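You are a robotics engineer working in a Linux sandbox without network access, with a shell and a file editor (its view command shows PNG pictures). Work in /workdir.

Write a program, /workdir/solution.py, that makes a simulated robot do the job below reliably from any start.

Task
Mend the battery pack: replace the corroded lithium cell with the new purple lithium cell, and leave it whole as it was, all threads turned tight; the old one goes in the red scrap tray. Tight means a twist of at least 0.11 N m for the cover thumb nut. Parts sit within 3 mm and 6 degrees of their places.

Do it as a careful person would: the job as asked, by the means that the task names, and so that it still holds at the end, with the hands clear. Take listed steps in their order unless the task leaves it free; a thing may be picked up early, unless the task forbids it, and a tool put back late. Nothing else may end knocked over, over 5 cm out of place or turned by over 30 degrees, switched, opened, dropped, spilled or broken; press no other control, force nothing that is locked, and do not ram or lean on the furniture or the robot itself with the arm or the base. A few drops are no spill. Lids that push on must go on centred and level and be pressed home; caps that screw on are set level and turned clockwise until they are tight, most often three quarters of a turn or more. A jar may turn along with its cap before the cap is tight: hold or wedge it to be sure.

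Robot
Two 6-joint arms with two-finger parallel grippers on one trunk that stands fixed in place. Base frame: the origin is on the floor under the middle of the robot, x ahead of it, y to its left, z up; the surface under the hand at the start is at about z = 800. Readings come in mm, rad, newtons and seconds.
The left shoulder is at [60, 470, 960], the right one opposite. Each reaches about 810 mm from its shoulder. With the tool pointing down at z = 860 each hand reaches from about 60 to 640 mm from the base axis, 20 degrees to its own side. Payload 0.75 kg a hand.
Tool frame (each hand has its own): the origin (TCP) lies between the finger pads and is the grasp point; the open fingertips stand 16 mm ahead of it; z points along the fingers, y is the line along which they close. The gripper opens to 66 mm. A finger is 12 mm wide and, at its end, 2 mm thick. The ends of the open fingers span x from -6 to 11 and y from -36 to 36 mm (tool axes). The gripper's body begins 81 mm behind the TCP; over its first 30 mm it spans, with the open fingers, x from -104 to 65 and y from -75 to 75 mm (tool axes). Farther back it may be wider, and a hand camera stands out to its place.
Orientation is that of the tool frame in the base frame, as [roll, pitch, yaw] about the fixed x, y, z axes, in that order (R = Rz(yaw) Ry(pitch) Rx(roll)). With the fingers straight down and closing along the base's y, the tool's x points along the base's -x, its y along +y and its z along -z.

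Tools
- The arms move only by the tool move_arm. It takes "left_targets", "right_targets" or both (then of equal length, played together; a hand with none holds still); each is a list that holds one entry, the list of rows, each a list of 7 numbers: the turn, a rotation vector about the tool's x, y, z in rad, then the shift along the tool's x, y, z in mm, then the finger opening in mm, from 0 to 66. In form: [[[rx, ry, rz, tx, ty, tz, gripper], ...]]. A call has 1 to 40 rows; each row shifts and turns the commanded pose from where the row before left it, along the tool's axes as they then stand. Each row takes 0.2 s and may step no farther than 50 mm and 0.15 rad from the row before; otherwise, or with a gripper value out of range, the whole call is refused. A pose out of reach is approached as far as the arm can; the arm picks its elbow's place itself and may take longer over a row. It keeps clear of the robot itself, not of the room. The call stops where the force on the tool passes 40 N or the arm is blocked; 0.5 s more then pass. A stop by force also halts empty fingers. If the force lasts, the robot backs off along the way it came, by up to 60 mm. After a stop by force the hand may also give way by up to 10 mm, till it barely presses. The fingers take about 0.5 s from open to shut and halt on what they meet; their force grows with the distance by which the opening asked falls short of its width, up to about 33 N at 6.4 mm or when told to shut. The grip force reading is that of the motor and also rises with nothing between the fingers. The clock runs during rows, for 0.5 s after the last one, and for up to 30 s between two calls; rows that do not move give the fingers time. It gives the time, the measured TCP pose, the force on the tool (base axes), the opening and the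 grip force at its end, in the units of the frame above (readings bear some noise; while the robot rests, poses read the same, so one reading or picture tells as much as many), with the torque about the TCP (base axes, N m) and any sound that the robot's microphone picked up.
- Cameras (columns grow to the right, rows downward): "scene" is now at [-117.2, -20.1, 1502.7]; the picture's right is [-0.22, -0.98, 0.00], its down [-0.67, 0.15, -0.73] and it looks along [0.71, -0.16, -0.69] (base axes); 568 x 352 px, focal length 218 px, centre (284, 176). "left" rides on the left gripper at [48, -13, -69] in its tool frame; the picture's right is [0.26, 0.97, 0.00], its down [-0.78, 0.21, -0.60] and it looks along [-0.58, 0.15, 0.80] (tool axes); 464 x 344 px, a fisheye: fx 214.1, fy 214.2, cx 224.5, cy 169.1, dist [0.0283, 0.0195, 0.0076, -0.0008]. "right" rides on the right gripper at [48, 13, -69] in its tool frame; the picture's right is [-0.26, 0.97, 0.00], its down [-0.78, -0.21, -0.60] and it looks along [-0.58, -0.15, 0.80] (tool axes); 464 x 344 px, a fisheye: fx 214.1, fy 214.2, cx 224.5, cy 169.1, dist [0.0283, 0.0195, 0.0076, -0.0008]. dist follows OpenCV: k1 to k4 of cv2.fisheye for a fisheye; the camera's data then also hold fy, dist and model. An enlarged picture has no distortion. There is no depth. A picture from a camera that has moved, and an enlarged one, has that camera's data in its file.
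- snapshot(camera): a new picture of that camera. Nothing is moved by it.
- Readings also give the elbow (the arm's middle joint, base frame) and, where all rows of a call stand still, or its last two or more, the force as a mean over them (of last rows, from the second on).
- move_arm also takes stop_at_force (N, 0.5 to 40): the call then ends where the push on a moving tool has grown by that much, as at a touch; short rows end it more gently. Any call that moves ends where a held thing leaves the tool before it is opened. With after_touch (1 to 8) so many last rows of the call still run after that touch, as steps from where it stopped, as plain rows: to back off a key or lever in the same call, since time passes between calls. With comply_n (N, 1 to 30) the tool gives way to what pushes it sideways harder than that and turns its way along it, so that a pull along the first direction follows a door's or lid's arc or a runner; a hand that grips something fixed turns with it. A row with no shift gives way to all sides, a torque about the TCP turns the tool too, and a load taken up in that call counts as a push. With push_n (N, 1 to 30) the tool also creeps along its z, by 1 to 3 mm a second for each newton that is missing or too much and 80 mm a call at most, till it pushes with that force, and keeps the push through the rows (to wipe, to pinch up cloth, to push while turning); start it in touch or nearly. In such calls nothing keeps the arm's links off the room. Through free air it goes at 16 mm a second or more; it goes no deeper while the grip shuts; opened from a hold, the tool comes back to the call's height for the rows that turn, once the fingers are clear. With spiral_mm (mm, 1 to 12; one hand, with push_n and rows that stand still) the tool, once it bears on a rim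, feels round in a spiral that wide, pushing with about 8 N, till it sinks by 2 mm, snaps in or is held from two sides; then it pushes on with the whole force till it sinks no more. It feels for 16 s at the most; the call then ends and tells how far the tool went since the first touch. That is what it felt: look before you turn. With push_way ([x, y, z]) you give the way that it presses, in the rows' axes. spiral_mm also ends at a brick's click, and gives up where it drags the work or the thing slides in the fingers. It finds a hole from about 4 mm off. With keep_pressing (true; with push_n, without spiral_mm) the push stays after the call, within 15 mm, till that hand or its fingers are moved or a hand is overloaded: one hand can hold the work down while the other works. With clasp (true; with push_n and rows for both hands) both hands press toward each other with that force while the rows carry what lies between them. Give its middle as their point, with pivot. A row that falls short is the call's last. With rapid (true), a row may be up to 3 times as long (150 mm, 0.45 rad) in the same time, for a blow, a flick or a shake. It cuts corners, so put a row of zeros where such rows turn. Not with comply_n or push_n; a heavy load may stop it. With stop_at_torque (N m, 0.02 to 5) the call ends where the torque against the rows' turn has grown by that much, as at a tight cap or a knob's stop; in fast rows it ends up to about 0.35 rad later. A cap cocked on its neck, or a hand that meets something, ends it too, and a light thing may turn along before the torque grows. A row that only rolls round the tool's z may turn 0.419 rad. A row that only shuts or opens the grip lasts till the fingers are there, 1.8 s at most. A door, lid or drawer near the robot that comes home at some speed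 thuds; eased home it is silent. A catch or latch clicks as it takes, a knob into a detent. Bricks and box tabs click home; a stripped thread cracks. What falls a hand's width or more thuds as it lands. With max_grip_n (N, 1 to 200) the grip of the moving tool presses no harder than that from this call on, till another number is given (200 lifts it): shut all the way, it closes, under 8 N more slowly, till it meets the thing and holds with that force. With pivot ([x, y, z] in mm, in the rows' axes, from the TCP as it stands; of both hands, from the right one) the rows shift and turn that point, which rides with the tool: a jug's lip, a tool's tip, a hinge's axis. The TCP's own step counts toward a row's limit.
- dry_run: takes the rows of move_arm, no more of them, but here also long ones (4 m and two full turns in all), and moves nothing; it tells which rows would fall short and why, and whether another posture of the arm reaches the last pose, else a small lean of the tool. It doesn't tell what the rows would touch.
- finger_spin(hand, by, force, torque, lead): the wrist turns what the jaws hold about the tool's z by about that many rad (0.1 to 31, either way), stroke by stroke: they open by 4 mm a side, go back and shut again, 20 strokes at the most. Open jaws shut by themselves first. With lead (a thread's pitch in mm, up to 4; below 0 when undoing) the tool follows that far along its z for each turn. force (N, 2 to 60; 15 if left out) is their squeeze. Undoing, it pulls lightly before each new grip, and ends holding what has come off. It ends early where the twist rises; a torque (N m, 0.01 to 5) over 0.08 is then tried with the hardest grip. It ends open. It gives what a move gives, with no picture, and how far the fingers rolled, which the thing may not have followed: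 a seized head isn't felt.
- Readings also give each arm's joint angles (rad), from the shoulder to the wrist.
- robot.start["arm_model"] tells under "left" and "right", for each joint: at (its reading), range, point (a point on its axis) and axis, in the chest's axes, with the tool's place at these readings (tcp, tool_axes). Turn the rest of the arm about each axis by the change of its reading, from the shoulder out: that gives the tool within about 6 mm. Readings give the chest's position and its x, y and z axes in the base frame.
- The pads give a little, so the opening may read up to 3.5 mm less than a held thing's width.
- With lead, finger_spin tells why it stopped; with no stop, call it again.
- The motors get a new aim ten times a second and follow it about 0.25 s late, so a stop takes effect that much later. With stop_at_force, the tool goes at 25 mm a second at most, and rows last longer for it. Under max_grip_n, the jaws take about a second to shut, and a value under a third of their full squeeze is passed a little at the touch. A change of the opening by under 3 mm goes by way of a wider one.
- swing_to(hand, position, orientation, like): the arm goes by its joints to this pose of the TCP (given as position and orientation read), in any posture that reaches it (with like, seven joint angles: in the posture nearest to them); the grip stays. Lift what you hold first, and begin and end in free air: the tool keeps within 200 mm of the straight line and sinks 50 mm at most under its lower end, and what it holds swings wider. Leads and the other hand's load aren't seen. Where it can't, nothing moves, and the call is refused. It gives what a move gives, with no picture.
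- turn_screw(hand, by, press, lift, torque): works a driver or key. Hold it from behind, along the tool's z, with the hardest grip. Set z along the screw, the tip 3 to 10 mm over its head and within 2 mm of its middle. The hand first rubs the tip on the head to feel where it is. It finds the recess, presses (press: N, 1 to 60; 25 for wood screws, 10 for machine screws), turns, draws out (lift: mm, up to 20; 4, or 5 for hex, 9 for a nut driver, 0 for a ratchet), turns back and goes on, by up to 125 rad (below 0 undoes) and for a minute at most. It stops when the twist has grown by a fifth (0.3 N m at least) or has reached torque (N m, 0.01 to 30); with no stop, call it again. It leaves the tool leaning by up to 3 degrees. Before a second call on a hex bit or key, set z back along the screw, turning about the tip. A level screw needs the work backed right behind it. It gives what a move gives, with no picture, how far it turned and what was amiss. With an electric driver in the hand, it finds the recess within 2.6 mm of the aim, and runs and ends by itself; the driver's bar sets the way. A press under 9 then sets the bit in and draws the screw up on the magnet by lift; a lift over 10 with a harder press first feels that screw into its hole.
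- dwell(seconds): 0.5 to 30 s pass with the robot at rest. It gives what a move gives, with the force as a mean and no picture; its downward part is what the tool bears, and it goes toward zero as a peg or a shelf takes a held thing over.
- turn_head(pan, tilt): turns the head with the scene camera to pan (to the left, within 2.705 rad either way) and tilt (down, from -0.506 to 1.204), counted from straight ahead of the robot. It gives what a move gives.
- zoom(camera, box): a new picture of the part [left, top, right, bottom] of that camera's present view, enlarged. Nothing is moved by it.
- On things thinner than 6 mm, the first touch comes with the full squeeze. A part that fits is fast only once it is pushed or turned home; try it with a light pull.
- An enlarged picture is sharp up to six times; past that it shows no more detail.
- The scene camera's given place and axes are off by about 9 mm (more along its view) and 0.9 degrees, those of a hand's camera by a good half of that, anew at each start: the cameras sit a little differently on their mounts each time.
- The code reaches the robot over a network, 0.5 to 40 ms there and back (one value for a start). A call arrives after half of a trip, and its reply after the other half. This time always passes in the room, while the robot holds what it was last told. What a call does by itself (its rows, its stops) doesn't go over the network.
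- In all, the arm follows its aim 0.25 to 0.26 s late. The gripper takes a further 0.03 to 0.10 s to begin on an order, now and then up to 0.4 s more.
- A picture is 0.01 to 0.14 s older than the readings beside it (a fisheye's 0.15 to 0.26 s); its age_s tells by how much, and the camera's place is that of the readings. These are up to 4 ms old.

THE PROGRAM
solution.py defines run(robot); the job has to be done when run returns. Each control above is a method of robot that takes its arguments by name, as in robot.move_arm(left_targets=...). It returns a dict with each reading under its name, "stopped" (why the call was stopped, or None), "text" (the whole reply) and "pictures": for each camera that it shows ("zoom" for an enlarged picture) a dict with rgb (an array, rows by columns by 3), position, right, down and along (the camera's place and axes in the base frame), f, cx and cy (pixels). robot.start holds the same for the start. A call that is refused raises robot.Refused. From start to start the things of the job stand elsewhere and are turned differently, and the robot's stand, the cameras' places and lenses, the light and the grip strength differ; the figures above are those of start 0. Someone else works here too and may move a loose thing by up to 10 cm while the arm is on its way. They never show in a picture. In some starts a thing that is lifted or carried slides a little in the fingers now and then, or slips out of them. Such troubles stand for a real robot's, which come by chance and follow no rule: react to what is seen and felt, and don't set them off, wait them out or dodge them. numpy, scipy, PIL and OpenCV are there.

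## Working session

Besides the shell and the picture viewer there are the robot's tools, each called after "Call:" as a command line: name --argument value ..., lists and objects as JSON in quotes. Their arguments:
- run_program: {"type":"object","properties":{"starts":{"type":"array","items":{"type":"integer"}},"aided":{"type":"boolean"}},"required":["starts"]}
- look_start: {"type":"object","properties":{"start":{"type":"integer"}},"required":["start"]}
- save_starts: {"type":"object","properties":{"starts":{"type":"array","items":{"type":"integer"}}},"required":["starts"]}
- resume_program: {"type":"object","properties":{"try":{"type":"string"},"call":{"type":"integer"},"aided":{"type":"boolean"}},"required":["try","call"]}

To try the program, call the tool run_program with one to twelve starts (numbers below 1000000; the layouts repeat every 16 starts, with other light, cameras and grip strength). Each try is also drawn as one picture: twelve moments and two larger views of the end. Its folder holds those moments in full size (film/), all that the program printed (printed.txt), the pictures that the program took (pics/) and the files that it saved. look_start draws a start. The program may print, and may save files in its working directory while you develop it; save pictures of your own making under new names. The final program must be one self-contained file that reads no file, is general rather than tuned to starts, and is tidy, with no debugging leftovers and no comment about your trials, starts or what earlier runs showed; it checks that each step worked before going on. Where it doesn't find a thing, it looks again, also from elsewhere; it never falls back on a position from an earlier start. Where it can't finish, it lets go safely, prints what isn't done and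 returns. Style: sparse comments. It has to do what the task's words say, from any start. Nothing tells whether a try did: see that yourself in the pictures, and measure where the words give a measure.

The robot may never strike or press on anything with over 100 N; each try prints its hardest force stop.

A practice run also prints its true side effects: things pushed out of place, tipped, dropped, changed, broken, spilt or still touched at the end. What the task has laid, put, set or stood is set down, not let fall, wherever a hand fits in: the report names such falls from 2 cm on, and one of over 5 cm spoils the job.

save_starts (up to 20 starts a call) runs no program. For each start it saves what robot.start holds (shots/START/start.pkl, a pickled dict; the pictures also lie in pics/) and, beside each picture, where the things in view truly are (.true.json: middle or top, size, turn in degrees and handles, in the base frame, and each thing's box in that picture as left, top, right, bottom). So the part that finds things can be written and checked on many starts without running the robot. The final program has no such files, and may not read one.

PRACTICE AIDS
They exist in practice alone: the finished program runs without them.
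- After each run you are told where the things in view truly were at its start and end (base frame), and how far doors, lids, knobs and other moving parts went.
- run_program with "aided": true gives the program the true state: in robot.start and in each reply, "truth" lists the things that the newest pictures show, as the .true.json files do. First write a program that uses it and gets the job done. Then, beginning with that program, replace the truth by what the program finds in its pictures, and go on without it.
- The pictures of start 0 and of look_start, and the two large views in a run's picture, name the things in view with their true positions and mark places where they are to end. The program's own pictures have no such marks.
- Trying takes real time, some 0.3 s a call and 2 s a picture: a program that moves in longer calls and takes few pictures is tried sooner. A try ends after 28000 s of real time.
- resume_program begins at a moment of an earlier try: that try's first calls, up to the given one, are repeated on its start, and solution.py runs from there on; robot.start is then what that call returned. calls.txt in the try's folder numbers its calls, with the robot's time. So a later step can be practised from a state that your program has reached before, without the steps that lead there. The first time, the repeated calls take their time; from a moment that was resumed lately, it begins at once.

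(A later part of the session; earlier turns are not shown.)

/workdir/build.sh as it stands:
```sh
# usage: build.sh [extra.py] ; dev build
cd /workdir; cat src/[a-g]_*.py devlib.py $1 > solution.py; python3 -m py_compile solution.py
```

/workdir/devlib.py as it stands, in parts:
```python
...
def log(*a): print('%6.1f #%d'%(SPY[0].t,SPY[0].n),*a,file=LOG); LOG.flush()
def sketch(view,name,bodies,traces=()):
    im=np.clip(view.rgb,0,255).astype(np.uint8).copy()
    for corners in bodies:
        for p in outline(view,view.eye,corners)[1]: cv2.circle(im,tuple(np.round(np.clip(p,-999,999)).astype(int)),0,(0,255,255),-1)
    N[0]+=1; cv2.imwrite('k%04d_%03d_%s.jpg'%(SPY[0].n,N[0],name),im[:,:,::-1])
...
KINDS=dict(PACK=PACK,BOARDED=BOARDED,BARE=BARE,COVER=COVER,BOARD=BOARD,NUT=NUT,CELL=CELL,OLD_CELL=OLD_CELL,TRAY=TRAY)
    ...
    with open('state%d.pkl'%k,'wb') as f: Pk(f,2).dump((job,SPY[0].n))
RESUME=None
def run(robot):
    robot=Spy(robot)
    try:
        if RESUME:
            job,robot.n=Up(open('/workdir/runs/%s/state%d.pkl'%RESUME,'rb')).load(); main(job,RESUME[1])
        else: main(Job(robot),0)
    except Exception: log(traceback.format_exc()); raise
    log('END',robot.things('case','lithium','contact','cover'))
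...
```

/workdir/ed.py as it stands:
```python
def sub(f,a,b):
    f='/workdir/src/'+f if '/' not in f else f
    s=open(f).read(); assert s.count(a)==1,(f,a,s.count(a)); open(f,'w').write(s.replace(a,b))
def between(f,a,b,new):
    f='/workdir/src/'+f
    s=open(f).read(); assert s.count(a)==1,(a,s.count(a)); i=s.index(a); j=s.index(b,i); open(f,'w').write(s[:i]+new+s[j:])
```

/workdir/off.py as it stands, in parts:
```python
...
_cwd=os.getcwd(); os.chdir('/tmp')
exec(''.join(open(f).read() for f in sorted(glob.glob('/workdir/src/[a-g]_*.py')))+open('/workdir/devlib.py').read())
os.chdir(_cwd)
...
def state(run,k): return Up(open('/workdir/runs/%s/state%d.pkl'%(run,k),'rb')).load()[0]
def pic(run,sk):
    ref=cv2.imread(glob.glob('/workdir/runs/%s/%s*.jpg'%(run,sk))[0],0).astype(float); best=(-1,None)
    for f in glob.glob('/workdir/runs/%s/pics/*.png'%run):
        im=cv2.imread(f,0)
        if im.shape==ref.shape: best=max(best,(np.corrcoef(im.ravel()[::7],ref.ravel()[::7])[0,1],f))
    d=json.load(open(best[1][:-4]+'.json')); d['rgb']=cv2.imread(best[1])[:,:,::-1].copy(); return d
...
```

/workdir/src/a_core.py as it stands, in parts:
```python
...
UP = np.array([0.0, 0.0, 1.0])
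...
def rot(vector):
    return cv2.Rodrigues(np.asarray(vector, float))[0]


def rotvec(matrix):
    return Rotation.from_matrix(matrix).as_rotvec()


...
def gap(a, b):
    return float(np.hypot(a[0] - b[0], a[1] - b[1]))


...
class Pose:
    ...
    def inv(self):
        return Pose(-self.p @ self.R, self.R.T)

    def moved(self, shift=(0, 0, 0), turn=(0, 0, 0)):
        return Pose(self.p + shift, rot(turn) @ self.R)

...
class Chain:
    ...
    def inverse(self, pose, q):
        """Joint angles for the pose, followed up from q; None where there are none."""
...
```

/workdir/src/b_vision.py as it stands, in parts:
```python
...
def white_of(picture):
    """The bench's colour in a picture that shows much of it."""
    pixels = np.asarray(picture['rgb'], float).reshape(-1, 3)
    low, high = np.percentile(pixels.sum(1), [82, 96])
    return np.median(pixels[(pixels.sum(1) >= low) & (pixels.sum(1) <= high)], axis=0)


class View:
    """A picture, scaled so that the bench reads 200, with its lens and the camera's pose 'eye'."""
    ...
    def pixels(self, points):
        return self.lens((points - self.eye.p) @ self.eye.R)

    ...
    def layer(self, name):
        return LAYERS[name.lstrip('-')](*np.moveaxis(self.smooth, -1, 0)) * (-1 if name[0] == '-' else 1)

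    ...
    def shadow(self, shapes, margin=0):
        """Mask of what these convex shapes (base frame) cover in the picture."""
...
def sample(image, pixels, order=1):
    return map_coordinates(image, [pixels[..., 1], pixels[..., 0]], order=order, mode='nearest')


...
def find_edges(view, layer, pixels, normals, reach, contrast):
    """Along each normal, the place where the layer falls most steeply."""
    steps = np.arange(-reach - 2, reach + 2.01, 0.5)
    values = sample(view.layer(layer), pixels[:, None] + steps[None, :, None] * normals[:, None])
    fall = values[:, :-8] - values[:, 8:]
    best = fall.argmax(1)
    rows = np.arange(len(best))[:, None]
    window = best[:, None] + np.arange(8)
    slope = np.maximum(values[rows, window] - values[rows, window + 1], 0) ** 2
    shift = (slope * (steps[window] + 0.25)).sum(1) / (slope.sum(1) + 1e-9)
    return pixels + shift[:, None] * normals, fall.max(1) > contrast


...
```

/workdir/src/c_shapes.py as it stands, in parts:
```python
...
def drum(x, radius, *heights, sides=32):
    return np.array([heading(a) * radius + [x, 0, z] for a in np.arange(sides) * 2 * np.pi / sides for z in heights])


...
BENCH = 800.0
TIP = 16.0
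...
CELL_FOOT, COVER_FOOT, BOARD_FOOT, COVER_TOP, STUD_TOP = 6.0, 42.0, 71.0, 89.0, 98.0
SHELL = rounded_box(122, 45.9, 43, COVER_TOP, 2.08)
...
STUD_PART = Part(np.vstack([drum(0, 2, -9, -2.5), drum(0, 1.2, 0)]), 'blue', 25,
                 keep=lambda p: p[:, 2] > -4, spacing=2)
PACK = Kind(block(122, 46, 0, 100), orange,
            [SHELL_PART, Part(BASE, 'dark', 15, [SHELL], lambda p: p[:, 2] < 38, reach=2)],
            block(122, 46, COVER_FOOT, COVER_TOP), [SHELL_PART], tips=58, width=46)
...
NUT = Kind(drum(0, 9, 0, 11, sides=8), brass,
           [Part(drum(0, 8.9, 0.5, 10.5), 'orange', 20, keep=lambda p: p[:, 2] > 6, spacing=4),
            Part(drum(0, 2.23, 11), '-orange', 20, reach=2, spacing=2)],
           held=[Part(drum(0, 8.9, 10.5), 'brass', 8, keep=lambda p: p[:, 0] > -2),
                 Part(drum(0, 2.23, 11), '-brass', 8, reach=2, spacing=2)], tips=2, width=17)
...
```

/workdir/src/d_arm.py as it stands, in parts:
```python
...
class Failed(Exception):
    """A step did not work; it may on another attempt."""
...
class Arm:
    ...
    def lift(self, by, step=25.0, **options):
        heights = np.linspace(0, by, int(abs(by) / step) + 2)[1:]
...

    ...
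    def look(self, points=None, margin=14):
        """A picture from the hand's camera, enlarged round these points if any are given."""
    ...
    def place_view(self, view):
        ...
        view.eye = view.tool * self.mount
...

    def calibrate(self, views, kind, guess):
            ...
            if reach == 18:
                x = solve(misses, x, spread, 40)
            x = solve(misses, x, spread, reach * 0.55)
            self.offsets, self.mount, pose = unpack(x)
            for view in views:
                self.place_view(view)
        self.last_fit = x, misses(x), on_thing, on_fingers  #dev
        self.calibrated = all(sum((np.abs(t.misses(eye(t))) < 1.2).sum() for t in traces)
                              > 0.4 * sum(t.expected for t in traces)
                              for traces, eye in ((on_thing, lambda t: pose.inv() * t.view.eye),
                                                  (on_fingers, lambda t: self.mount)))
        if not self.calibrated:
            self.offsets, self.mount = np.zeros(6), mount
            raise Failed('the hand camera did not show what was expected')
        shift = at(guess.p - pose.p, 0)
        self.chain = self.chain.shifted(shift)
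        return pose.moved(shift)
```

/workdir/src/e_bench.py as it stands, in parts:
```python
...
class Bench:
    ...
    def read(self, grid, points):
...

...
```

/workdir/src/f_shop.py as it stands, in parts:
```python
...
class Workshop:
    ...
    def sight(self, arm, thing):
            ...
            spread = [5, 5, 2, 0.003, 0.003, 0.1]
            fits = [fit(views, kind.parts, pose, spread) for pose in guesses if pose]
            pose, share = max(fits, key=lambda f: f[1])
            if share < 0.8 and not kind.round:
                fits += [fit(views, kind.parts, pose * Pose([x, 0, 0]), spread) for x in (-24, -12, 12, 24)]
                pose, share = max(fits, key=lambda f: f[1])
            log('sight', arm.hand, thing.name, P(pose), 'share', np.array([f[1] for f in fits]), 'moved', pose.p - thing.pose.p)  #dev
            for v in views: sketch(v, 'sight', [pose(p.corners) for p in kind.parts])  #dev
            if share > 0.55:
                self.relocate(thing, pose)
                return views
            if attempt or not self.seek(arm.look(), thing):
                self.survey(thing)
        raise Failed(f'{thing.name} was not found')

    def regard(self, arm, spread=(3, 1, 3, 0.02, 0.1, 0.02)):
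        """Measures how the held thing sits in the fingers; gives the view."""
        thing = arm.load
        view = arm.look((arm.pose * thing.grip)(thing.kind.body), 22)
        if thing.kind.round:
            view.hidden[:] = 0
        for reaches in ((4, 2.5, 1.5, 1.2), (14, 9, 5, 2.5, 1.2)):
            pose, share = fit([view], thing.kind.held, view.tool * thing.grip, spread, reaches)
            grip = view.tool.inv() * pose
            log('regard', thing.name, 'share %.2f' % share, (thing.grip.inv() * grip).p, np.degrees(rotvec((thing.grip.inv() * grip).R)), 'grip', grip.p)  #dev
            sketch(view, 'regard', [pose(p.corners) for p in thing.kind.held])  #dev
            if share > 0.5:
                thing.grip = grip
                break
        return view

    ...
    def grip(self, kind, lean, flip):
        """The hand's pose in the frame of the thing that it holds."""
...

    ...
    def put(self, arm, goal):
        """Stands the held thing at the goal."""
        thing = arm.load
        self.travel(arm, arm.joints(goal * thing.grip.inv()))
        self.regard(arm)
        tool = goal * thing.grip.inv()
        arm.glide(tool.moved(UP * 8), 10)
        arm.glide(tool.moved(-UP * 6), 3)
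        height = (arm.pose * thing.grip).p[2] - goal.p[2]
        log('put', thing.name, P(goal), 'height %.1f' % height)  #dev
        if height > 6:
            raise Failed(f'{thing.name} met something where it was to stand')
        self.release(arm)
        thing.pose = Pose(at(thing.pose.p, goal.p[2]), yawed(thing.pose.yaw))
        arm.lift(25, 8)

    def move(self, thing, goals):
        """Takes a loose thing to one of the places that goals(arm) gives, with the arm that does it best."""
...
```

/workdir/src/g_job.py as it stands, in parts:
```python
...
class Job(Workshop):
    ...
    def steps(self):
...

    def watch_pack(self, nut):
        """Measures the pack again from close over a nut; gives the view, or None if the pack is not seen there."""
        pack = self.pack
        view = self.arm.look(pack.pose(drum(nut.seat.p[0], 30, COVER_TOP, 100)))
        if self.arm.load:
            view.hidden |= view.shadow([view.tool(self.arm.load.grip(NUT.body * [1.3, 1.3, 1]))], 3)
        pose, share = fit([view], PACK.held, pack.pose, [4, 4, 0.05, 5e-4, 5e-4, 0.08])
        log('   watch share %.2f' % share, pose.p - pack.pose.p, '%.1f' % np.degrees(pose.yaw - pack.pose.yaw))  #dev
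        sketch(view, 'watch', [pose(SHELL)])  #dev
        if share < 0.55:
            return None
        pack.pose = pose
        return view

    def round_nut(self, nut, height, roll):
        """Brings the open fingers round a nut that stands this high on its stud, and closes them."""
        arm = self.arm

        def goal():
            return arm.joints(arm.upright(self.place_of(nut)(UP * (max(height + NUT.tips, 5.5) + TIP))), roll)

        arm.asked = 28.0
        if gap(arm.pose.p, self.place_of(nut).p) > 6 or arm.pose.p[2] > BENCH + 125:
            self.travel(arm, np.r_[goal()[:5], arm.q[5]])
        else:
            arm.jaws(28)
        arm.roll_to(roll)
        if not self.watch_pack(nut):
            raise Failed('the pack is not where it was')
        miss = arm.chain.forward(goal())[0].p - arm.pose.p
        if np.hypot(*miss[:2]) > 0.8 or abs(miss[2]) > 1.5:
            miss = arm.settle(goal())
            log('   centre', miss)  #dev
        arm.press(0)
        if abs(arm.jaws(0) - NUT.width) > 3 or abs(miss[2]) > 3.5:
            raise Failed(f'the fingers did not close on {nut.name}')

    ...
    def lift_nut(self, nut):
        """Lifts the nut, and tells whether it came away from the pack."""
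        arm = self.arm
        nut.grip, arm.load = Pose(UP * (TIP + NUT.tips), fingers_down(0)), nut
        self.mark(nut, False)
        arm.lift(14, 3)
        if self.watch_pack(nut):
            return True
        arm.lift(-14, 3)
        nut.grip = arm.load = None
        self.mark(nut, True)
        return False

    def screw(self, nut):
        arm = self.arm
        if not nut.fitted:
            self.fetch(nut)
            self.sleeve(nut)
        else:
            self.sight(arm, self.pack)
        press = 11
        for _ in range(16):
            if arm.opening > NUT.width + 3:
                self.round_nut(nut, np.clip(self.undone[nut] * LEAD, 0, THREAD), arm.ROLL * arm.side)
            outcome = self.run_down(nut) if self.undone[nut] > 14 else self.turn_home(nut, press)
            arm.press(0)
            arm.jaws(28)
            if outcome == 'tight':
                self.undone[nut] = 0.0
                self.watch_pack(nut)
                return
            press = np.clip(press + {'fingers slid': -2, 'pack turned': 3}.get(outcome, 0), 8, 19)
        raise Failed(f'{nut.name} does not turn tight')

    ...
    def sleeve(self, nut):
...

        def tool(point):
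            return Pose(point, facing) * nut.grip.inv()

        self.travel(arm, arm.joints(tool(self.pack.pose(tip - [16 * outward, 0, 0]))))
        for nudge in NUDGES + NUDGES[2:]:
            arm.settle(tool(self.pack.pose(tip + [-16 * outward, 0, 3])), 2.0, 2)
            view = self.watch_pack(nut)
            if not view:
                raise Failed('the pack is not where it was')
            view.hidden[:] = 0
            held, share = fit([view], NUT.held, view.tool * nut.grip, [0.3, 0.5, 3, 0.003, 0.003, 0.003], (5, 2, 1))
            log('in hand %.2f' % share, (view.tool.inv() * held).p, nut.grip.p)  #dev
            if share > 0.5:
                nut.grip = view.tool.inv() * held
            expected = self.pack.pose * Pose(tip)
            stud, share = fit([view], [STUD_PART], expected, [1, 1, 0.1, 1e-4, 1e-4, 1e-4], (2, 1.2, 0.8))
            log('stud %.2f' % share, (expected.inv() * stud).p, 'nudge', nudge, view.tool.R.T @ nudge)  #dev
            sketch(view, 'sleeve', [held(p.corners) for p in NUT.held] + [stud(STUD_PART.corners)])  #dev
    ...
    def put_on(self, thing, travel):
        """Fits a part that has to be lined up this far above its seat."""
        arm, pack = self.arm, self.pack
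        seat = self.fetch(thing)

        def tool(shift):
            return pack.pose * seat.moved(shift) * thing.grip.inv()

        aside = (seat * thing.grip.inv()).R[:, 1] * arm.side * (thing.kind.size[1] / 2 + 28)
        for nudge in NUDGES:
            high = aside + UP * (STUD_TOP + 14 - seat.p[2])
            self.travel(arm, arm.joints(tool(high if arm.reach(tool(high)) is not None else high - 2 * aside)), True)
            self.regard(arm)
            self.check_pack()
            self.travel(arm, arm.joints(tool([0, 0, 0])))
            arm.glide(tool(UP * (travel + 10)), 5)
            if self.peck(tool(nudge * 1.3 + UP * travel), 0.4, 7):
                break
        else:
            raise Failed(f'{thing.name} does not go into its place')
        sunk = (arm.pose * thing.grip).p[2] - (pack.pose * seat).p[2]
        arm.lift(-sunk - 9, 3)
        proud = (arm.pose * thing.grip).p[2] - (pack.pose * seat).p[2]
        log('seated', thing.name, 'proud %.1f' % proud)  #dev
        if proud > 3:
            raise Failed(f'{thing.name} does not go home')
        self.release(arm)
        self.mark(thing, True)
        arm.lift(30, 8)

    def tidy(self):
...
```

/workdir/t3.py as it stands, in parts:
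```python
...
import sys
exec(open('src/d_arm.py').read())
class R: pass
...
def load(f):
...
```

```bash
cd /workdir && cat > /tmp/e2.py <<'EOF'
import sys; sys.path.insert(0,'/workdir')
from ed import *
sub('b_vision.py','''    values = sample(view.layer(layer), pixels[:, None] + steps[None, :, None] * normals[:, None])
''','''    across = pixels[:, None] + steps[None, :, None] * normals[:, None]
    values = sample(view.layer(layer), across)
    light = np.clip(sample(view.hsv[2], across).max(1) / 220, 0.3, 1)
''')
sub('b_vision.py','fall.max(1) > contrast','fall.max(1) > max(contrast - 6, 0) * light + 6')
sub('f_shop.py','''        arm.lift(25, 8)

    def move''','''        self.withdraw(arm, thing.pose(thing.kind.body)[:, 2].max())

    def withdraw(self, arm, top):
        """Lifts the open fingers clear of what reaches up to this height."""
        arm.lift(max(20.0, top + TIP + 12 - arm.pose.p[2]), 10)

    def move''')
sub('g_job.py','''        arm.lift(30, 8)
''','''        self.withdraw(arm, BENCH + STUD_TOP)
''')
sub('d_arm.py','> 0.4 * sum(t.expected','> 0.55 * sum(t.expected')
sub('/workdir/devlib.py','RESUME=None','''_vinit=View.__init__
def _vi(s,picture,white=None):
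    s.white=white_of(picture) if white is None else white
    s.key=(*np.round(picture['position'],1),round(picture['f'],1),round(picture['cx'],1)); _vinit(s,picture,s.white)
View.__init__=_vi
_fit=fit
def partlist(parts):
    for k,K in KINDS.items():
        if parts is K.parts: return k+'.parts'
        if parts is K.held: return k+'.held'
    return '[STUD_PART]'
def fit(views,parts,pose,spread,*reaches):
    r=_fit(views,parts,pose,spread,*reaches)
    if getattr(SPY[0],'n',0):
        vs=[(v.key,v.white,v.eye.p,v.eye.R,cv2.imencode('.png',v.hidden)[1],getattr(v,'opening',None),(v.tool.p,v.tool.R) if hasattr(v,'tool') else None) for v in views]
        with open('fits.pkl','ab') as f: pickle.dump((SPY[0].n,traceback.extract_stack()[-2].name if traceback.extract_stack()[-2].name[0]!='<' else traceback.extract_stack()[-3].name,vs,partlist(parts),(pose.p,pose.R),list(spread),reaches,(r[0].p,r[0].R),r[1]),f)
    return r
RESUME=None''')
open('/workdir/off.py','a').write('''
def pics(run):
    out=[]
    for f in sorted(glob.glob('/workdir/runs/%s/pics/*.json'%run)):
        if 'true' in f: continue
        d=json.load(open(f)); d['file']=f[:-5]+'.png'; out.append(d)
    return out
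def loadpic(d):
    d=dict(d); d['rgb']=cv2.imread(d['file'])[:,:,::-1].copy(); return d
class Rec: pass
def fits(run,caller=None,name=None):
    P_=pics(run); keys=np.array([[*d['position'],d['f'],d['cx']] for d in P_])
    with open('/workdir/runs/%s/fits.pkl'%run,'rb') as f:
        while True:
            try: n,c,vs,pl,pose,spread,reaches,res,share=pickle.load(f)
            except EOFError: return
            if caller and c not in caller or name and pl not in name: continue
            r=Rec(); r.n,r.caller,r.name,r.parts,r.pose,r.spread,r.reaches,r.result,r.share=n,c,pl,eval(pl),Pose(*pose),spread,reaches,Pose(*res),share
            r.views=[]
            for key,white,p,R,hid,op,tool in vs:
                v=View(loadpic(P_[np.abs(keys-key).sum(1).argmin()]),white); v.eye=Pose(p,R); v.hidden=cv2.imdecode(hid,0); v.opening=op
                if tool: v.tool=Pose(*tool)
                r.views.append(v)
            yield r
''')
EOF
python3 /tmp/e2.py && sh build.sh && cat > /tmp/t1.py <<'EOF'
exec(open('/workdir/off.py').read())
for run,sks in (('029_start32',['k0050','k0128','k0177']),('029_start34',['k0198','k0085']),('029_start36',['k0109','k0191'])):
    job=state(run,1); arm=job.arm
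    st=json.load(open('/workdir/runs/%s/pics/000_left.json'%run))
    raw=Pose([48,-13,-69],np.array([[.26,.97,0],[-.78,.21,-.6],[-.58,.15,.8]]).T); raw.R=rot(rotvec(raw.R))
    for sk in sks:
        d=pic(run,sk); v=View(d,arm.white); reading=v.eye*raw.inv()
        v.read=arm.model.inverse(reading,arm.read); v.opening=28; arm.place_view(v)
        pose,_=fit([v],PACK.held,job.pack.pose,[9,9,3,.03,.03,.08],(14,9,5,2.5,1.2))
        print(run,sk,fit([v],PACK.held,pose,[4,4,0.05,5e-4,5e-4,0.08])[1],[round(fit([v],PACK.held,pose.moved(s),[4,4,0.05,5e-4,5e-4,0.08])[1],2) for s in ([30,0,0],[0,30,0],[-20,-20,0],[0,-25,0],[0,0,14])])
EOF
python3 /tmp/t1.py
```

```text
029_start32 k0050 1.0 [np.float64(0.3), np.float64(0.46), np.float64(0.0), np.float64(0.53), np.float64(0.75)]
029_start32 k0128 1.0 [np.float64(0.28), np.float64(0.45), np.float64(0.23), np.float64(0.53), np.float64(0.87)]
029_start32 k0177 1.0 [np.float64(0.29), np.float64(0.44), np.float64(0.28), np.float64(0.55), np.float64(0.89)]
029_start34 k0198 1.0 [np.float64(0.02), np.float64(0.0), np.float64(0.23), np.float64(0.04), np.float64(0.82)]
029_start34 k0085 1.0 [np.float64(0.03), np.float64(0.0), np.float64(0.4), np.float64(0.04), np.float64(0.89)]
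029_start36 k0109 0.9908256880733946 [np.float64(0.15), np.float64(0.62), np.float64(0.0), np.float64(0.5), np.float64(0.78)]
029_start36 k0191 1.0 [np.float64(0.09), np.float64(0.59), np.float64(0.08), np.float64(0.52), np.float64(0.8)]
```

```bash
cd /workdir && cat > /tmp/t1.py <<'EOF'
exec(open('/workdir/off.py').read())
for run,sks in (('029_start32',['k0050','k0128','k0177']),('029_start34',['k0198','k0085','k0158']),('029_start36',['k0109','k0191'])):
    job=state(run,1); arm=job.arm
    raw=Pose([48,-13,-69],np.array([[.26,.97,0],[-.78,.21,-.6],[-.58,.15,.8]]).T); raw.R=rot(rotvec(raw.R))
    for sk in sks:
        d=pic(run,sk); v=View(d,arm.white); reading=v.eye*raw.inv()
        v.read=arm.model.inverse(reading,arm.read); v.opening=28 if sk!='k0158' else 16; arm.place_view(v)
        pose,_=fit([v],PACK.held,job.pack.pose,[9,9,.1,.003,.003,.08],(14,9,5,2.5,1.2))
        seat=min(job.nuts,key=lambda n:gap(pose(n.seat.p),v.tool.p)).seat.p
        out=[]
        for prior in (pose.moved([2,-2,0]),pose*Pose([-np.sign(seat[0])*61,0,0])*Pose(R=rot([0,np.sign(seat[0])*.11,0]))*Pose([np.sign(seat[0])*61,0,0]),pose.moved([0,0,-12])):
            fs=[fit([v],PACK.held,prior.moved(UP*z),[3,3,5,.03,.1,.03]) for z in (0,10)]
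            out.append([(round(f[1],2),round((f[0](seat)-prior(seat))[2],1)) for f in fs])
        print(run,sk,str(out).replace('np.float64',''))
EOF
python3 /tmp/t1.py
```

```text
029_start32 k0050 [[((0.99), (0.3)), ((1.0), (1.2))], [((1.0), (12.5)), ((1.0), (13.3))], [((0.99), (11.9)), ((1.0), (12.4))]]
029_start32 k0128 [[((1.0), (0.7)), ((1.0), (1.1))], [((1.0), (13.0)), ((1.0), (13.3))], [((0.85), (4.9)), ((1.0), (12.9))]]
029_start32 k0177 [[((1.0), (0.8)), ((1.0), (1.1))], [((1.0), (13.0)), ((1.0), (13.4))], [((0.87), (3.5)), ((1.0), (12.8))]]
029_start34 k0198 [[((0.99), (0.6)), ((1.0), (0.6))], [((0.99), (12.9)), ((0.99), (13.0))], [((0.99), (12.5)), ((0.99), (12.6))]]
029_start34 k0085 [[((1.0), (0.4)), ((1.0), (0.9))], [((0.99), (12.8)), ((1.0), (13.2))], [((0.85), (4.7)), ((1.0), (12.7))]]
029_start34 k0158 [[((1.0), (1.5)), ((1.0), (1.6))], [((1.0), (13.8)), ((1.0), (13.9))], [((0.83), (1.8)), ((1.0), (13.5))]]
029_start36 k0109 [[((0.99), (1.7)), ((0.99), (1.8))], [((0.99), (14.1)), ((0.99), (14.1))], [((0.79), (6.3)), ((1.0), (13.7))]]
029_start36 k0191 [[((1.0), (2.4)), ((1.0), (2.4))], [((0.99), (14.9)), ((1.0), (14.8))], [((0.8), (3.4)), ((1.0), (14.5))]]
```

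```bash
cd /workdir && cat > /tmp/e3.py <<'EOF'
import sys; sys.path.insert(0,'/workdir')
from ed import *
between('g_job.py','    def watch_pack(self, nut):','    def round_nut(','''    def close_view(self, nut):
        view = self.arm.look(self.pack.pose(drum(nut.seat.p[0], 30, COVER_TOP, 100)))
        if self.arm.load:
            view.hidden |= view.shadow([view.tool(self.arm.load.grip(NUT.body * [1.3, 1.3, 1]))], 3)
        return view

    def watch_pack(self, nut):
        """Measures the pack again from close over a nut; gives the view."""
        pack, view = self.pack, self.close_view(nut)
        for reaches in ((7, 3.5, 2, 1.2), (18, 12, 7, 3.5, 2, 1.2)):
            pose, share = fit([view], PACK.held, pack.pose, [4, 4, 0.05, 5e-4, 5e-4, 0.08], reaches)
            log('   watch share %.2f' % share, pose.p - pack.pose.p, '%.1f' % np.degrees(pose.yaw - pack.pose.yaw))  #dev
            sketch(view, 'watch', [pose(SHELL)])  #dev
            if share > 0.72:
                pack.pose = pose
                return view
        raise Failed('the pack is not where it was')

''')
sub('g_job.py','''        if not self.watch_pack(nut):
            raise Failed('the pack is not where it was')
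        miss''','''        self.watch_pack(nut)
        miss''')
sub('g_job.py','''            if not view:
                raise Failed('the pack is not where it was')
            view.hidden[:] = 0''','''            view.hidden[:] = 0''')
sub('g_job.py','''                self.undone[nut] = 0.0
                self.watch_pack(nut)
                return
''','''                self.undone[nut] = 0.0
                self.watch_pack(nut)
                return self.withdraw(arm, BENCH + 100)
''')
sub('g_job.py','''        if self.watch_pack(nut):
            return True
''','''        view, before = self.close_view(nut), self.pack.pose
        fits = [fit([view], PACK.held, before.moved(UP * z), [3, 3, 5, 0.03, 0.1, 0.03]) for z in (0, 10)]
        risen = max(fits, key=lambda f: f[1])[0](nut.seat.p)[2] - before(nut.seat.p)[2]
        log('lift nut: pack risen %.1f' % risen, np.array([f[1] for f in fits]))  #dev
        if risen < 6:
            return True
''')
sub('f_shop.py','if share > 0.55:\n                self.relocate','if share > 0.6:\n                self.relocate')
EOF
python3 /tmp/e3.py && sh build.sh
```

```text
(no output)
```

Call:
run_program --starts '[32,33,34,36]' --aided true

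```text
start 32: the program ran to its end; ended at 1207 s after 1101 calls; force stops 0; side effects: none; picture: runs/030_start32/film.png
truly, at the start (base frame, mm): battery case middle [356.0, 79.0, 849.0], turned -86.0 degrees; purple lithium cell middle [330.0, -83.0, 832.0], turned 130.0 degrees; orange battery cover middle [356.0, 79.0, 865.0], turned -86.0 degrees; cover thumb nut middle [353.0, 125.0, 894.0], turned -86.0 degrees; cover thumb nut middle [360.0, 32.0, 894.0], turned -86.0 degrees; red scrap tray top [421.0, -153.0, 804.0], turned -9.0 degrees; red scrap tray middle [421.0, -153.0, 812.0], turned -9.0 degrees; parts scale tare button middle [524.0, 75.0, 819.0], slid to -0.0 (shut 0.0, open 2.0); steel parts dish middle [570.0, -100.0, 821.0], turned -90.0 degrees; purple spare board middle [495.0, 295.0, 804.0], turned -113.0 degrees; pliers middle [581.0, 229.0, 807.0], turned 2.0 degrees; parts scale middle [610.0, 130.0, 809.0], turned -90.0 degrees; silver rechargeable cell middle [540.0, 330.0, 807.0], turned 169.0 degrees; blue rechargeable cell middle [570.0, 330.0, 807.0], turned 174.0 degrees; green rechargeable cell middle [600.0, 330.0, 807.0], turned 180.0 degrees; flux pen middle [604.0, 387.0, 807.0], turned -97.0 degrees
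truly, at the end (base frame, mm): battery case middle [356.0, 80.0, 849.0], turned -86.0 degrees; orange battery cover middle [356.0, 80.0, 865.0], turned -86.0 degrees; cover thumb nut middle [353.0, 127.0, 894.0], turned 168.0 degrees; cover thumb nut middle [359.0, 33.0, 894.0], turned -121.0 degrees; corroded lithium cell middle [423.0, -153.0, 836.0], turned -117.0 degrees; red scrap tray top [421.0, -153.0, 804.0], turned -9.0 degrees; purple spare board middle [495.0, 295.0, 804.0], turned -113.0 degrees; red scrap tray middle [421.0, -153.0, 812.0], turned -9.0 degrees; wing nut middle [508.0, 535.0, 807.0], turned -50.0 degrees; silver rechargeable cell middle [540.0, 330.0, 807.0], turned 169.0 degrees; large washer middle [503.0, 575.0, 801.0], turned -10.0 degrees; circuit board with a cold joint middle [550.0, 470.0, 806.0], turned -84.0 degrees; blue rechargeable cell middle [570.0, 330.0, 807.0], turned 174.0 degrees; brass wool tip cleaner middle [560.0, 585.0, 814.0], turned -90.0 degrees
truly, parts that move: parts scale tare button slides from 0 (shut) to 2 (open) mm: -0 at the start, -0 to -0 on the way, -0 at the end; charger spring contact slides from 0 (shut) to 4 (open) mm: -0 at the start, -0 to -0 on the way, -0 at the end; top drawer unit drawer slides from 0 (shut) to 455 (open) mm: 0 at the start, 0 to 0 on the way, 0 at the end
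done

start 33: the program ran to its end; ended at 1196 s after 1077 calls; force stops 0; side effects: none; picture: runs/030_start33/film.png
truly, at the start (base frame, mm): battery case middle [414.0, 64.0, 849.0], turned -45.0 degrees; purple lithium cell middle [510.0, -42.0, 832.0], turned 21.0 degrees; orange battery cover middle [414.0, 64.0, 865.0], turned -45.0 degrees; cover thumb nut middle [381.0, 98.0, 894.0], turned -45.0 degrees; red scrap tray top [410.0, -65.0, 804.0], turned -90.0 degrees; red scrap tray middle [410.0, -65.0, 812.0], turned -90.0 degrees; steel parts dish middle [670.0, 0.0, 821.0], turned -90.0 degrees
truly, at the end (base frame, mm): battery case middle [412.0, 66.0, 849.0], turned -47.0 degrees; orange battery cover middle [413.0, 66.0, 865.0], turned -47.0 degrees; cover thumb nut middle [380.0, 101.0, 894.0], turned 115.0 degrees; cover thumb nut middle [444.0, 32.0, 894.0], turned -46.0 degrees; corroded lithium cell middle [409.0, -67.0, 836.0], turned -32.0 degrees; red scrap tray top [412.0, -67.0, 804.0], turned -90.0 degrees; purple spare board middle [595.0, 395.0, 804.0], turned -113.0 degrees
truly, parts that move: parts scale tare button slides from 0 (shut) to 2 (open) mm: -0 at the start, -0 to -0 on the way, -0 at the end; top drawer unit drawer slides from 0 (shut) to 455 (open) mm: 0 at the start, 0 to 0 on the way, 0 at the end; charger spring contact slides from 0 (shut) to 4 (open) mm: -0 at the start, -0 to -0 on the way, -0 at the end
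done

start 34: the program ran to its end; ended at 1262 s after 1072 calls; force stops 1, the hardest at 40 N; side effects: none; picture: runs/030_start34/film.png
truly, at the start (base frame, mm): battery case middle [417.0, 147.0, 849.0], turned -126.0 degrees; purple lithium cell middle [450.0, 44.0, 832.0], turned -66.0 degrees; orange battery cover middle [417.0, 147.0, 865.0], turned -126.0 degrees; cover thumb nut middle [445.0, 185.0, 894.0], turned -126.0 degrees; cover thumb nut middle [390.0, 109.0, 894.0], turned -126.0 degrees; red scrap tray top [410.0, -65.0, 804.0], turned -90.0 degrees; red scrap tray middle [410.0, -65.0, 812.0], turned -90.0 degrees; parts scale tare button middle [624.0, 175.0, 819.0], slid to -0.0 (shut 0.0, open 2.0); steel parts dish middle [670.0, 0.0, 821.0], turned -90.0 degrees; purple spare board middle [595.0, 395.0, 804.0], turned -113.0 degrees; pliers middle [681.0, 328.0, 807.0], turned 2.0 degrees; silver rechargeable cell middle [640.0, 430.0, 807.0], turned 169.0 degrees; parts scale middle [710.0, 230.0, 809.0], turned -90.0 degrees
truly, at the end (base frame, mm): battery case middle [407.0, 152.0, 849.0], turned -129.0 degrees; purple lithium cell middle [407.0, 152.0, 838.0], turned 86.0 degrees; orange battery cover middle [408.0, 152.0, 865.0], turned -130.0 degrees; cover thumb nut middle [437.0, 188.0, 894.0], turned -88.0 degrees; cover thumb nut middle [377.0, 116.0, 894.0], turned 165.0 degrees; corroded lithium cell middle [410.0, -63.0, 836.0], turned -19.0 degrees; red scrap tray top [410.0, -65.0, 804.0], turned -90.0 degrees; purple spare board middle [595.0, 395.0, 804.0], turned -113.0 degrees
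truly, parts that move: parts scale tare button slides from 0 (shut) to 2 (open) mm: -0 at the start, -0 to -0 on the way, -0 at the end; top drawer unit drawer slides from 0 (shut) to 455 (open) mm: 0 at the start, 0 to 0 on the way, 0 at the end
putting back the cover: the fingers did not get round the cover
putting back the cover: the pack is not where it was
done

start 36: the program ran to its end; ended at 1255 s after 1077 calls; force stops 0; side effects: none; picture: runs/030_start36/film.png
truly, at the start (base frame, mm): battery case middle [419.0, -77.0, 849.0], turned -99.0 degrees; purple lithium cell middle [388.0, -175.0, 832.0], turned -150.0 degrees; orange battery cover middle [419.0, -77.0, 865.0], turned -99.0 degrees; cover thumb nut middle [426.0, -31.0, 894.0], turned -99.0 degrees; cover thumb nut middle [412.0, -124.0, 894.0], turned -99.0 degrees; red scrap tray top [310.0, -165.0, 804.0], turned -90.0 degrees; parts scale tare button middle [524.0, 75.0, 819.0], slid to -0.0 (shut 0.0, open 2.0); red scrap tray middle [310.0, -165.0, 812.0], turned -90.0 degrees; steel parts dish middle [570.0, -100.0, 821.0], turned -90.0 degrees; parts scale middle [610.0, 130.0, 809.0], turned -90.0 degrees; pliers middle [581.0, 229.0, 807.0], turned 2.0 degrees; purple spare board middle [495.0, 295.0, 804.0], turned -113.0 degrees; silver rechargeable cell middle [540.0, 330.0, 807.0], turned 169.0 degrees; blue rechargeable cell middle [570.0, 330.0, 807.0], turned 174.0 degrees; green rechargeable cell middle [600.0, 330.0, 807.0], turned -180.0 degrees
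truly, at the end (base frame, mm): battery case middle [417.0, -78.0, 849.0], turned -99.0 degrees; purple lithium cell middle [417.0, -78.0, 838.0], turned -156.0 degrees; orange battery cover middle [417.0, -78.0, 865.0], turned -99.0 degrees; cover thumb nut middle [425.0, -32.0, 894.0], turned 61.0 degrees; cover thumb nut middle [410.0, -125.0, 894.0], turned -113.0 degrees; corroded lithium cell middle [311.0, -161.0, 836.0], turned -92.0 degrees; red scrap tray top [311.0, -164.0, 804.0], turned -90.0 degrees; red scrap tray middle [311.0, -164.0, 812.0], turned -90.0 degrees; purple spare board middle [495.0, 295.0, 804.0], turned -113.0 degrees; wing nut middle [508.0, 535.0, 807.0], turned -50.0 degrees; silver rechargeable cell middle [540.0, 330.0, 807.0], turned 169.0 degrees; circuit board with a cold joint middle [550.0, 470.0, 806.0], turned -84.0 degrees; large washer middle [503.0, 575.0, 801.0], turned -10.0 degrees; blue rechargeable cell middle [570.0, 330.0, 807.0], turned 174.0 degrees; brass wool tip cleaner middle [560.0, 585.0, 814.0], turned -90.0 degrees
truly, parts that move: parts scale tare button slides from 0 (shut) to 2 (open) mm: -0 at the start, -0 to -0 on the way, -0 at the end
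done
```

```bash
cd /workdir; grep -v "NOTE\|shows\|survey\|centre\|CHECK\|undo \|watch\|  run z" runs/030_start34/log.txt | cut -c1-215; grep "NOTE" runs/030_start34/log.txt | cut -c1-250 | head
```

```text
   0.0 #0 == finding the things 0
   7.0 #7    seek the pack 0.66 [420. 148. 800.] yaw 50.0
   7.0 #7    seek the scrap tray 0.77 [408. -64. 800.] yaw -90.0
   7.0 #7    seek the new cell 0.73 [448.  44. 800.] yaw 0.0
  34.8 #36 calibrated left [417.9 146.3 799.3] yaw 53.8 [ 0.04 -0.47  0.57  0.34 -2.64  1.07] [-0.51 -2.04 -1.59] [ 54.49 471.35 959.9 ] share 0.89
  34.8 #36 == taking off thumb nut 1 0
  48.2 #46 sight left the pack [418.2 146.5 799.2] yaw 53.8 share [0.88 0.88 0.88] moved [ 0.22  0.19 -0.06]
 161.6 #137 lift nut: pack risen 0.6 [1. 1.]
 169.1 #142 regard thumb nut 1 share 0.79 [-0.14  0.24  0.96] [-0.29  0.98 -0.06] grip [ 0.14  0.24 17.04]
 171.5 #144 put thumb nut 1 [388. 288. 800.] yaw -22.5 height -0.6
 175.2 #147 == taking off thumb nut 2 0
 187.6 #157 sight left the pack [416.6 148.  799. ] yaw 56.1 share [0.88 0.88 0.88] moved [ 0.06 -0.34 -0.39]
 302.9 #248 lift nut: pack risen 0.2 [1. 1.]
 310.3 #252 regard thumb nut 2 share 0.68 [ 0.94  0.17 -0.02] [-0.25  0.19  0.01] grip [-0.94  0.17 18.02]
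 312.6 #254 put thumb nut 2 [472. 296. 800.] yaw -22.5 height -0.4
 315.8 #257 == taking off the cover 0
 328.4 #267 sight left the pack [415.1 148.2 799.2] yaw 55.6 share [0.87 0.87 0.87] moved [-0.45 -0.48  0.06]
 334.7 #271 grasp the cover miss [-0.14 -0.63  0.05] q [ 0.74  0.53  1.41  0.    1.19 -1.44] lean 0.01
 345.6 #278 regard the cover share 0.99 [0.87 0.12 0.8 ] [ 0.19 -0.34  0.16] grip [ 3.05 -0.12 36.32]
 348.0 #280 put the cover [448. 388. 800.] yaw 180.0 height 0.6
 351.1 #283 == taking off the contact board 0
 362.9 #293 sight left the pack [415.5 148.8 799.3] yaw 55.8 share [0.86 0.86 0.86] moved [0.44 0.62 0.17]
 369.0 #297 grasp the contact board miss [ 0.26  0.22 -0.16] q [ 0.73  0.53  1.38  0.    1.24 -1.44] lean 0.01
 380.2 #304 regard the contact board share 1.00 [ 0.4  -0.06  0.47] [-0.36 -0.16  0.25] grip [ 3.2   0.06 19.24]
 382.6 #306 put the contact board [464. 532. 800.] yaw -150.0 height 1.0
 385.4 #309 == putting the corroded cell in the scrap tray 0
 398.1 #319 sight left the pack [415.4 148.8 798.8] yaw 55.7 share [0.79 0.79 0.79 0.4  0.48 0.48 0.39] moved [-0.15 -0.02 -0.54]
 398.1 #319 purple [(np.float64(1.0), 24.0), (np.float64(0.0), 0.0), (np.float64(1.0), -24.0)]
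 404.9 #323 grasp the corroded cell miss [0.13 0.02 0.16] q [ 0.73  0.56  1.41  0.    1.17 -1.44] lean 0.00
 414.8 #330 regard the corroded cell share 1.00 [-1.47 -0.06  1.99] [ 0.42 -0.27  0.01] grip [ 4.34 -0.06 58.56]
 417.6 #332 put the corroded cell [360.  28. 800.] yaw -45.0 height -0.5
 425.2 #338 move the corroded cell [17.13 15.45]
 454.2 #367 calibrated right [407.5 -63.8 799.7] yaw -90.0 [-0.    0.14 -0.31 -0.03  1.18 -0.97] [-0.97  2.53 11.21] [  60.15 -467.73  959.9 ] share 0.81
 464.6 #374 sight right the corroded cell [355.8  27.7 798.3] yaw -48.6 share [1. 1. 0.] moved [-4.47  2.36 -1.68]
 474.1 #380 grasp the corroded cell miss [-0.03 -0.15  0.46] q [1.03 0.96 0.69 0.   1.49 0.7 ] lean 0.00
 480.8 #387 regard the corroded cell share 1.00 [-0.39  0.3   3.1 ] [0.41 0.03 0.  ] grip [ 1.39  0.3  56.67]
 483.6 #389 put the corroded cell [407.5 -63.8 804. ] yaw 45.0 height -1.1
 494.1 #400 sight right the scrap tray [407.6 -63.5 799.9] yaw -89.9 share [1. 1. 1.] moved [0.1  0.32 0.24]
 500.6 #407 sight right the corroded cell [407.7 -61.5 803.2] yaw 45.2 share [1. 1. 1.] moved [-0.35  0.19 -0.79]
 500.6 #407 == putting in the new cell 0
 505.0 #410 move the new cell [39.32 60.09]
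 519.0 #419 sight left the new cell [451.2  43.1 799.4] yaw -2.8 share [0.93 0.93 0.93] moved [ 1.27 -0.68 -0.59]
 530.6 #423 grasp the new cell miss [-0.68 -0.07 -0.93] q [0.82 0.98 0.65 0.   1.51 2.34] lean 0.00
 540.1 #430 regard the new cell share 0.95 [ 0.39 -1.31 -0.39] [-1.66  0.49 -0.38] grip [ 2.2  -1.31 60.15]
 542.5 #432 put the new cell [536. 272. 800.] yaw -22.5 height 0.1
 558.3 #445 sight left the pack [414.8 149.2 798.7] yaw 55.6 share [0.79 0.79 0.79 0.44 0.47 0.45 0.42] moved [-0.55  0.41 -0.07]
 566.3 #452 sight left the new cell [534.8 269.2 800.4] yaw -31.9 share [0.9 0.9 0.9] moved [-3.14  1.06  0.41]
 573.2 #456 grasp the new cell miss [-0.3  -0.02  0.24] q [ 0.4   0.69  1.19  0.    1.25 -0.16] lean 0.01
 581.7 #464 regard the new cell share 0.97 [-0.12  1.03 -0.39] [1.03 0.45 0.26] grip [ 1.88  1.03 62.1 ]
 582.6 #466 check pack 0.86 [0.14 0.36 0.01] -0.1
 592.3 #474    peck miss [-0.35  0.13 -0.05] depth 7.1 drift [ 0.27 -0.02]
 595.5 #475 seated the new cell proud -0.1
 599.4 #478 == putting back the contact board 0
 612.7 #488 sight left the pack [414.8 148.9 799. ] yaw 55.6 share [0.79 0.79 0.79 0.41 0.48 0.48 0.39] moved [-0.14 -0.71  0.29]
 622.2 #495 sight left the contact board [465.5 530.2 800.4] yaw -150.2 share [1.   0.71 0.72] moved [ 0.75 -0.98  0.38]
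 629.4 #499 grasp the contact board miss [0.65 0.34 0.3 ] q [-0.15  0.44  1.8   0.    0.9   0.37] lean 0.00
 640.0 #506 regard the contact board share 0.99 [0.15 0.07 0.77] [0.15 0.12 0.03] grip [ 1.42 -0.07 19.72]
 640.8 #508 check pack 1.00 [ 0.44  0.62 -0.  ] 0.0
 647.1 #515    peck miss [-0.15 -0.34  0.13] depth 7.7 drift [-0.05  0.14]
 649.7 #516 seated the contact board proud 1.2
 653.2 #519 == putting back the cover 0
 666.4 #529 sight left the pack [414.9 149.4 799.4] yaw 55.5 share [0.87 0.14 0.87] moved [-0.33 -0.1   0.37]
 675.1 #536 sight left the cover [450.6 386.  800. ] yaw 179.9 share [0.96 0.96 0.96] moved [-0.6  -1.29  0.01]
 682.0 #540 grasp the cover miss [ -9.27   4.29 -25.04] q [0.21 0.38 1.83 0.01 0.93 0.2 ] lean 0.01
 682.0 #540 TROUBLE putting back the cover the fingers did not get round the cover
 685.4 #543 == putting back the cover 1
 688.6 #546    seek the cover 0.66 [514.6 358.  800. ] yaw 179.9
 697.2 #553 sight left the pack [414.9 149.3 799. ] yaw 55.5 share [0.85 0.85 0.85] moved [ 0.01 -0.09 -0.41]
 705.6 #560 sight left the cover [510.2 354.6 800.3] yaw 179.0 share [0.95 0.95 0.95] moved [-2.99 -2.89  0.27]
 712.6 #564 grasp the cover miss [ 0.06  0.05 -0.02] q [0.25 0.56 1.52 0.01 1.06 0.23] lean 0.01
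 721.6 #571 regard the cover share 0.88 [ 0.25  0.05 -1.7 ] [-0.06 -0.35  0.2 ] grip [ 0.75 -0.05 39.56]
 722.5 #573 check pack 0.39 [ 3.15 -1.19 -0.02] 3.9
 722.5 #573 TROUBLE putting back the cover the pack is not where it was
 729.1 #577 regard the cover share 0.98 [ 0.09  0.12 -0.08] [ 0.3  -0.06  0.  ] grip [ 0.84 -0.17 39.64]
 731.5 #579 put the cover [424. 448. 800.] yaw 60.0 height 0.3
 737.9 #585 == putting back the cover 2
 751.5 #595 sight left the pack [415.2 149.3 799.6] yaw 55.6 share [0.85 0.18 0.85] moved [ 0.3  -0.03  0.62]
 760.7 #602 sight left the cover [425.5 446.1 800. ] yaw 59.6 share [0.89 0.89 0.89] moved [-0.01 -1.43 -0.03]
 769.1 #608 grasp the cover miss [ 0.67 -0.18 -0.64] q [0.06 0.29 1.98 0.01 0.87 1.09] lean 0.01
 778.5 #615 regard the cover share 0.98 [ 0.78 -0.24  0.77] [-0.52  0.23  0.34] grip [ 1.54 -0.24 35.95]
 779.4 #617 check pack 0.81 [-0.41 -0.13  0.  ] -0.2
 792.5 #630    peck miss [-0.35 -0.65 -0.21] depth 7.0 drift [0.57 0.56]
 794.1 #631 seated the cover proud 0.0
 797.3 #634 == tightening thumb nut 1 0
 809.2 #644 sight left the pack [415.5 148.6 799.1] yaw 55.5 share [0.84 0.84 0.84] moved [ 0.7  -0.53 -0.48]
 816.6 #651 sight left thumb nut 1 [386.9 286.1 798.2] yaw -25.2 share [1. 1. 1.] moved [-1.25 -1.21 -1.79]
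 822.4 #655 grasp thumb nut 1 miss [ 0.07 -0.03  0.4 ] q [0.51 0.35 1.96 0.   0.83 0.85] lean 0.00
 824.9 #659 regard thumb nut 1 share 0.75 [1.69 0.42 0.03] [-0.01 -0.02  0.  ] grip [-1.93  0.42 18.42]
 834.1 #666 in hand 0.95 [-1.75  0.41 18.24] [-1.93  0.42 18.42]
 834.1 #666 stud 1.00 [-0.79  0.67  0.  ] nudge [0. 0. 0.] [0. 0. 0.]
 839.7 #673    peck miss [ 0.13  0.27 -0.27] depth 6.0 drift [-0.52 -0.46]
 977.4 #802    do z 3.9 op 15.6 F 16 free 0.030 None 10.9:-0.01 9.7:-0.04 8.5:-0.03 7.3:-0.01 7.0:-0.02 6.6:-0.01 6.4:0.04
1005.0 #831    do z 2.7 op 15.8 F 15 free 0.030 tight 6.1:0.03 5.7:0.00 5.4:0.06 5.0:-0.01 4.7:-0.04 4.3:0.04 4.0:0.06 3.7:0.06 3.3:0.15 3.2:0.15
1009.0 #836 == tightening thumb nut 2 0
1020.3 #846 sight left the pack [408.6 153.1 798.9] yaw 50.7 share [0.86 0.86 0.86] moved [-0.53 -0.28 -0.3 ]
1028.0 #853 sight left thumb nut 2 [470.9 294.8 799.5] yaw -21.6 share [1. 1. 1.] moved [-0.73 -1.37 -0.47]
1040.0 #863 grasp thumb nut 2 miss [ 0.09  0.76 -0.13] q [0.4  0.54 1.63 0.   0.97 0.02] lean 0.00
1042.4 #867 regard thumb nut 2 share 0.75 [1.15 0.25 0.01] [ 0.01  0.01 -0.  ] grip [-1.9   0.25 17.59]
1050.7 #874 in hand 0.95 [-1.85  0.27 17.58] [-1.9   0.25 17.59]
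1050.7 #874 stud 0.89 [-0.94  0.81 -0.  ] nudge [0. 0. 0.] [0. 0. 0.]
1053.1 #877    peck miss [-0.12  0.1   0.15] depth 6.3 drift [1.34 0.52]
1190.7 #1004    do z 1.5 op 15.6 F 15 free 0.030 None 7.0:0.00 6.6:-0.01 6.3:-0.02 5.9:0.06 5.6:-0.02 5.2:0.01 4.9:0.00 4.5:0.01 4.2:-0.01 3.8:0.00 3.5:0.06 3.2:0.11
1207.0 #1021    do z 2.9 op 15.8 F 16 free 0.030 tight 2.9:0.18 2.8:0.21
1211.1 #1026 == trying thumb nut 1 again 0
1218.9 #1034 sight left the pack [408.  152.3 799.3] yaw 49.7 share [0.85 0.85 0.85] moved [-0.53 -0.33  0.16]
1237.8 #1054    do z 3.6 op 15.6 F 19 free 0.030 tight -0.1:0.12 -0.2:0.14 -0.3:0.17
1242.0 #1059 == putting the pack back in its place 0
1255.2 #1069 sight left the pack [408.6 152.1 799.3] yaw 50.0 share [0.84 0.84 0.84] moved [-0.08 -0.77 -0.02]
1262.4 #1072 END [('tery case', [407.0, 152.0, 849.0], -129.0, 0), ('hium cell', [407.0, 152.0, 838.0], 86.0, 0), ('ery cover', [408.0, 152.0, 865.0], -130.0, 0), ('thumb nut', [437.0, 188.0, 894.0], -88.0, 0), ('th
 682.7 #541       NOTE move_arm stopped in row 1 (left hand): the force on the tool passed its limit at 40 N (the readings are from after the stop); the commanded pose is now the measured one ['stopped in row 1 (left hand): the force on the tool pass
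```

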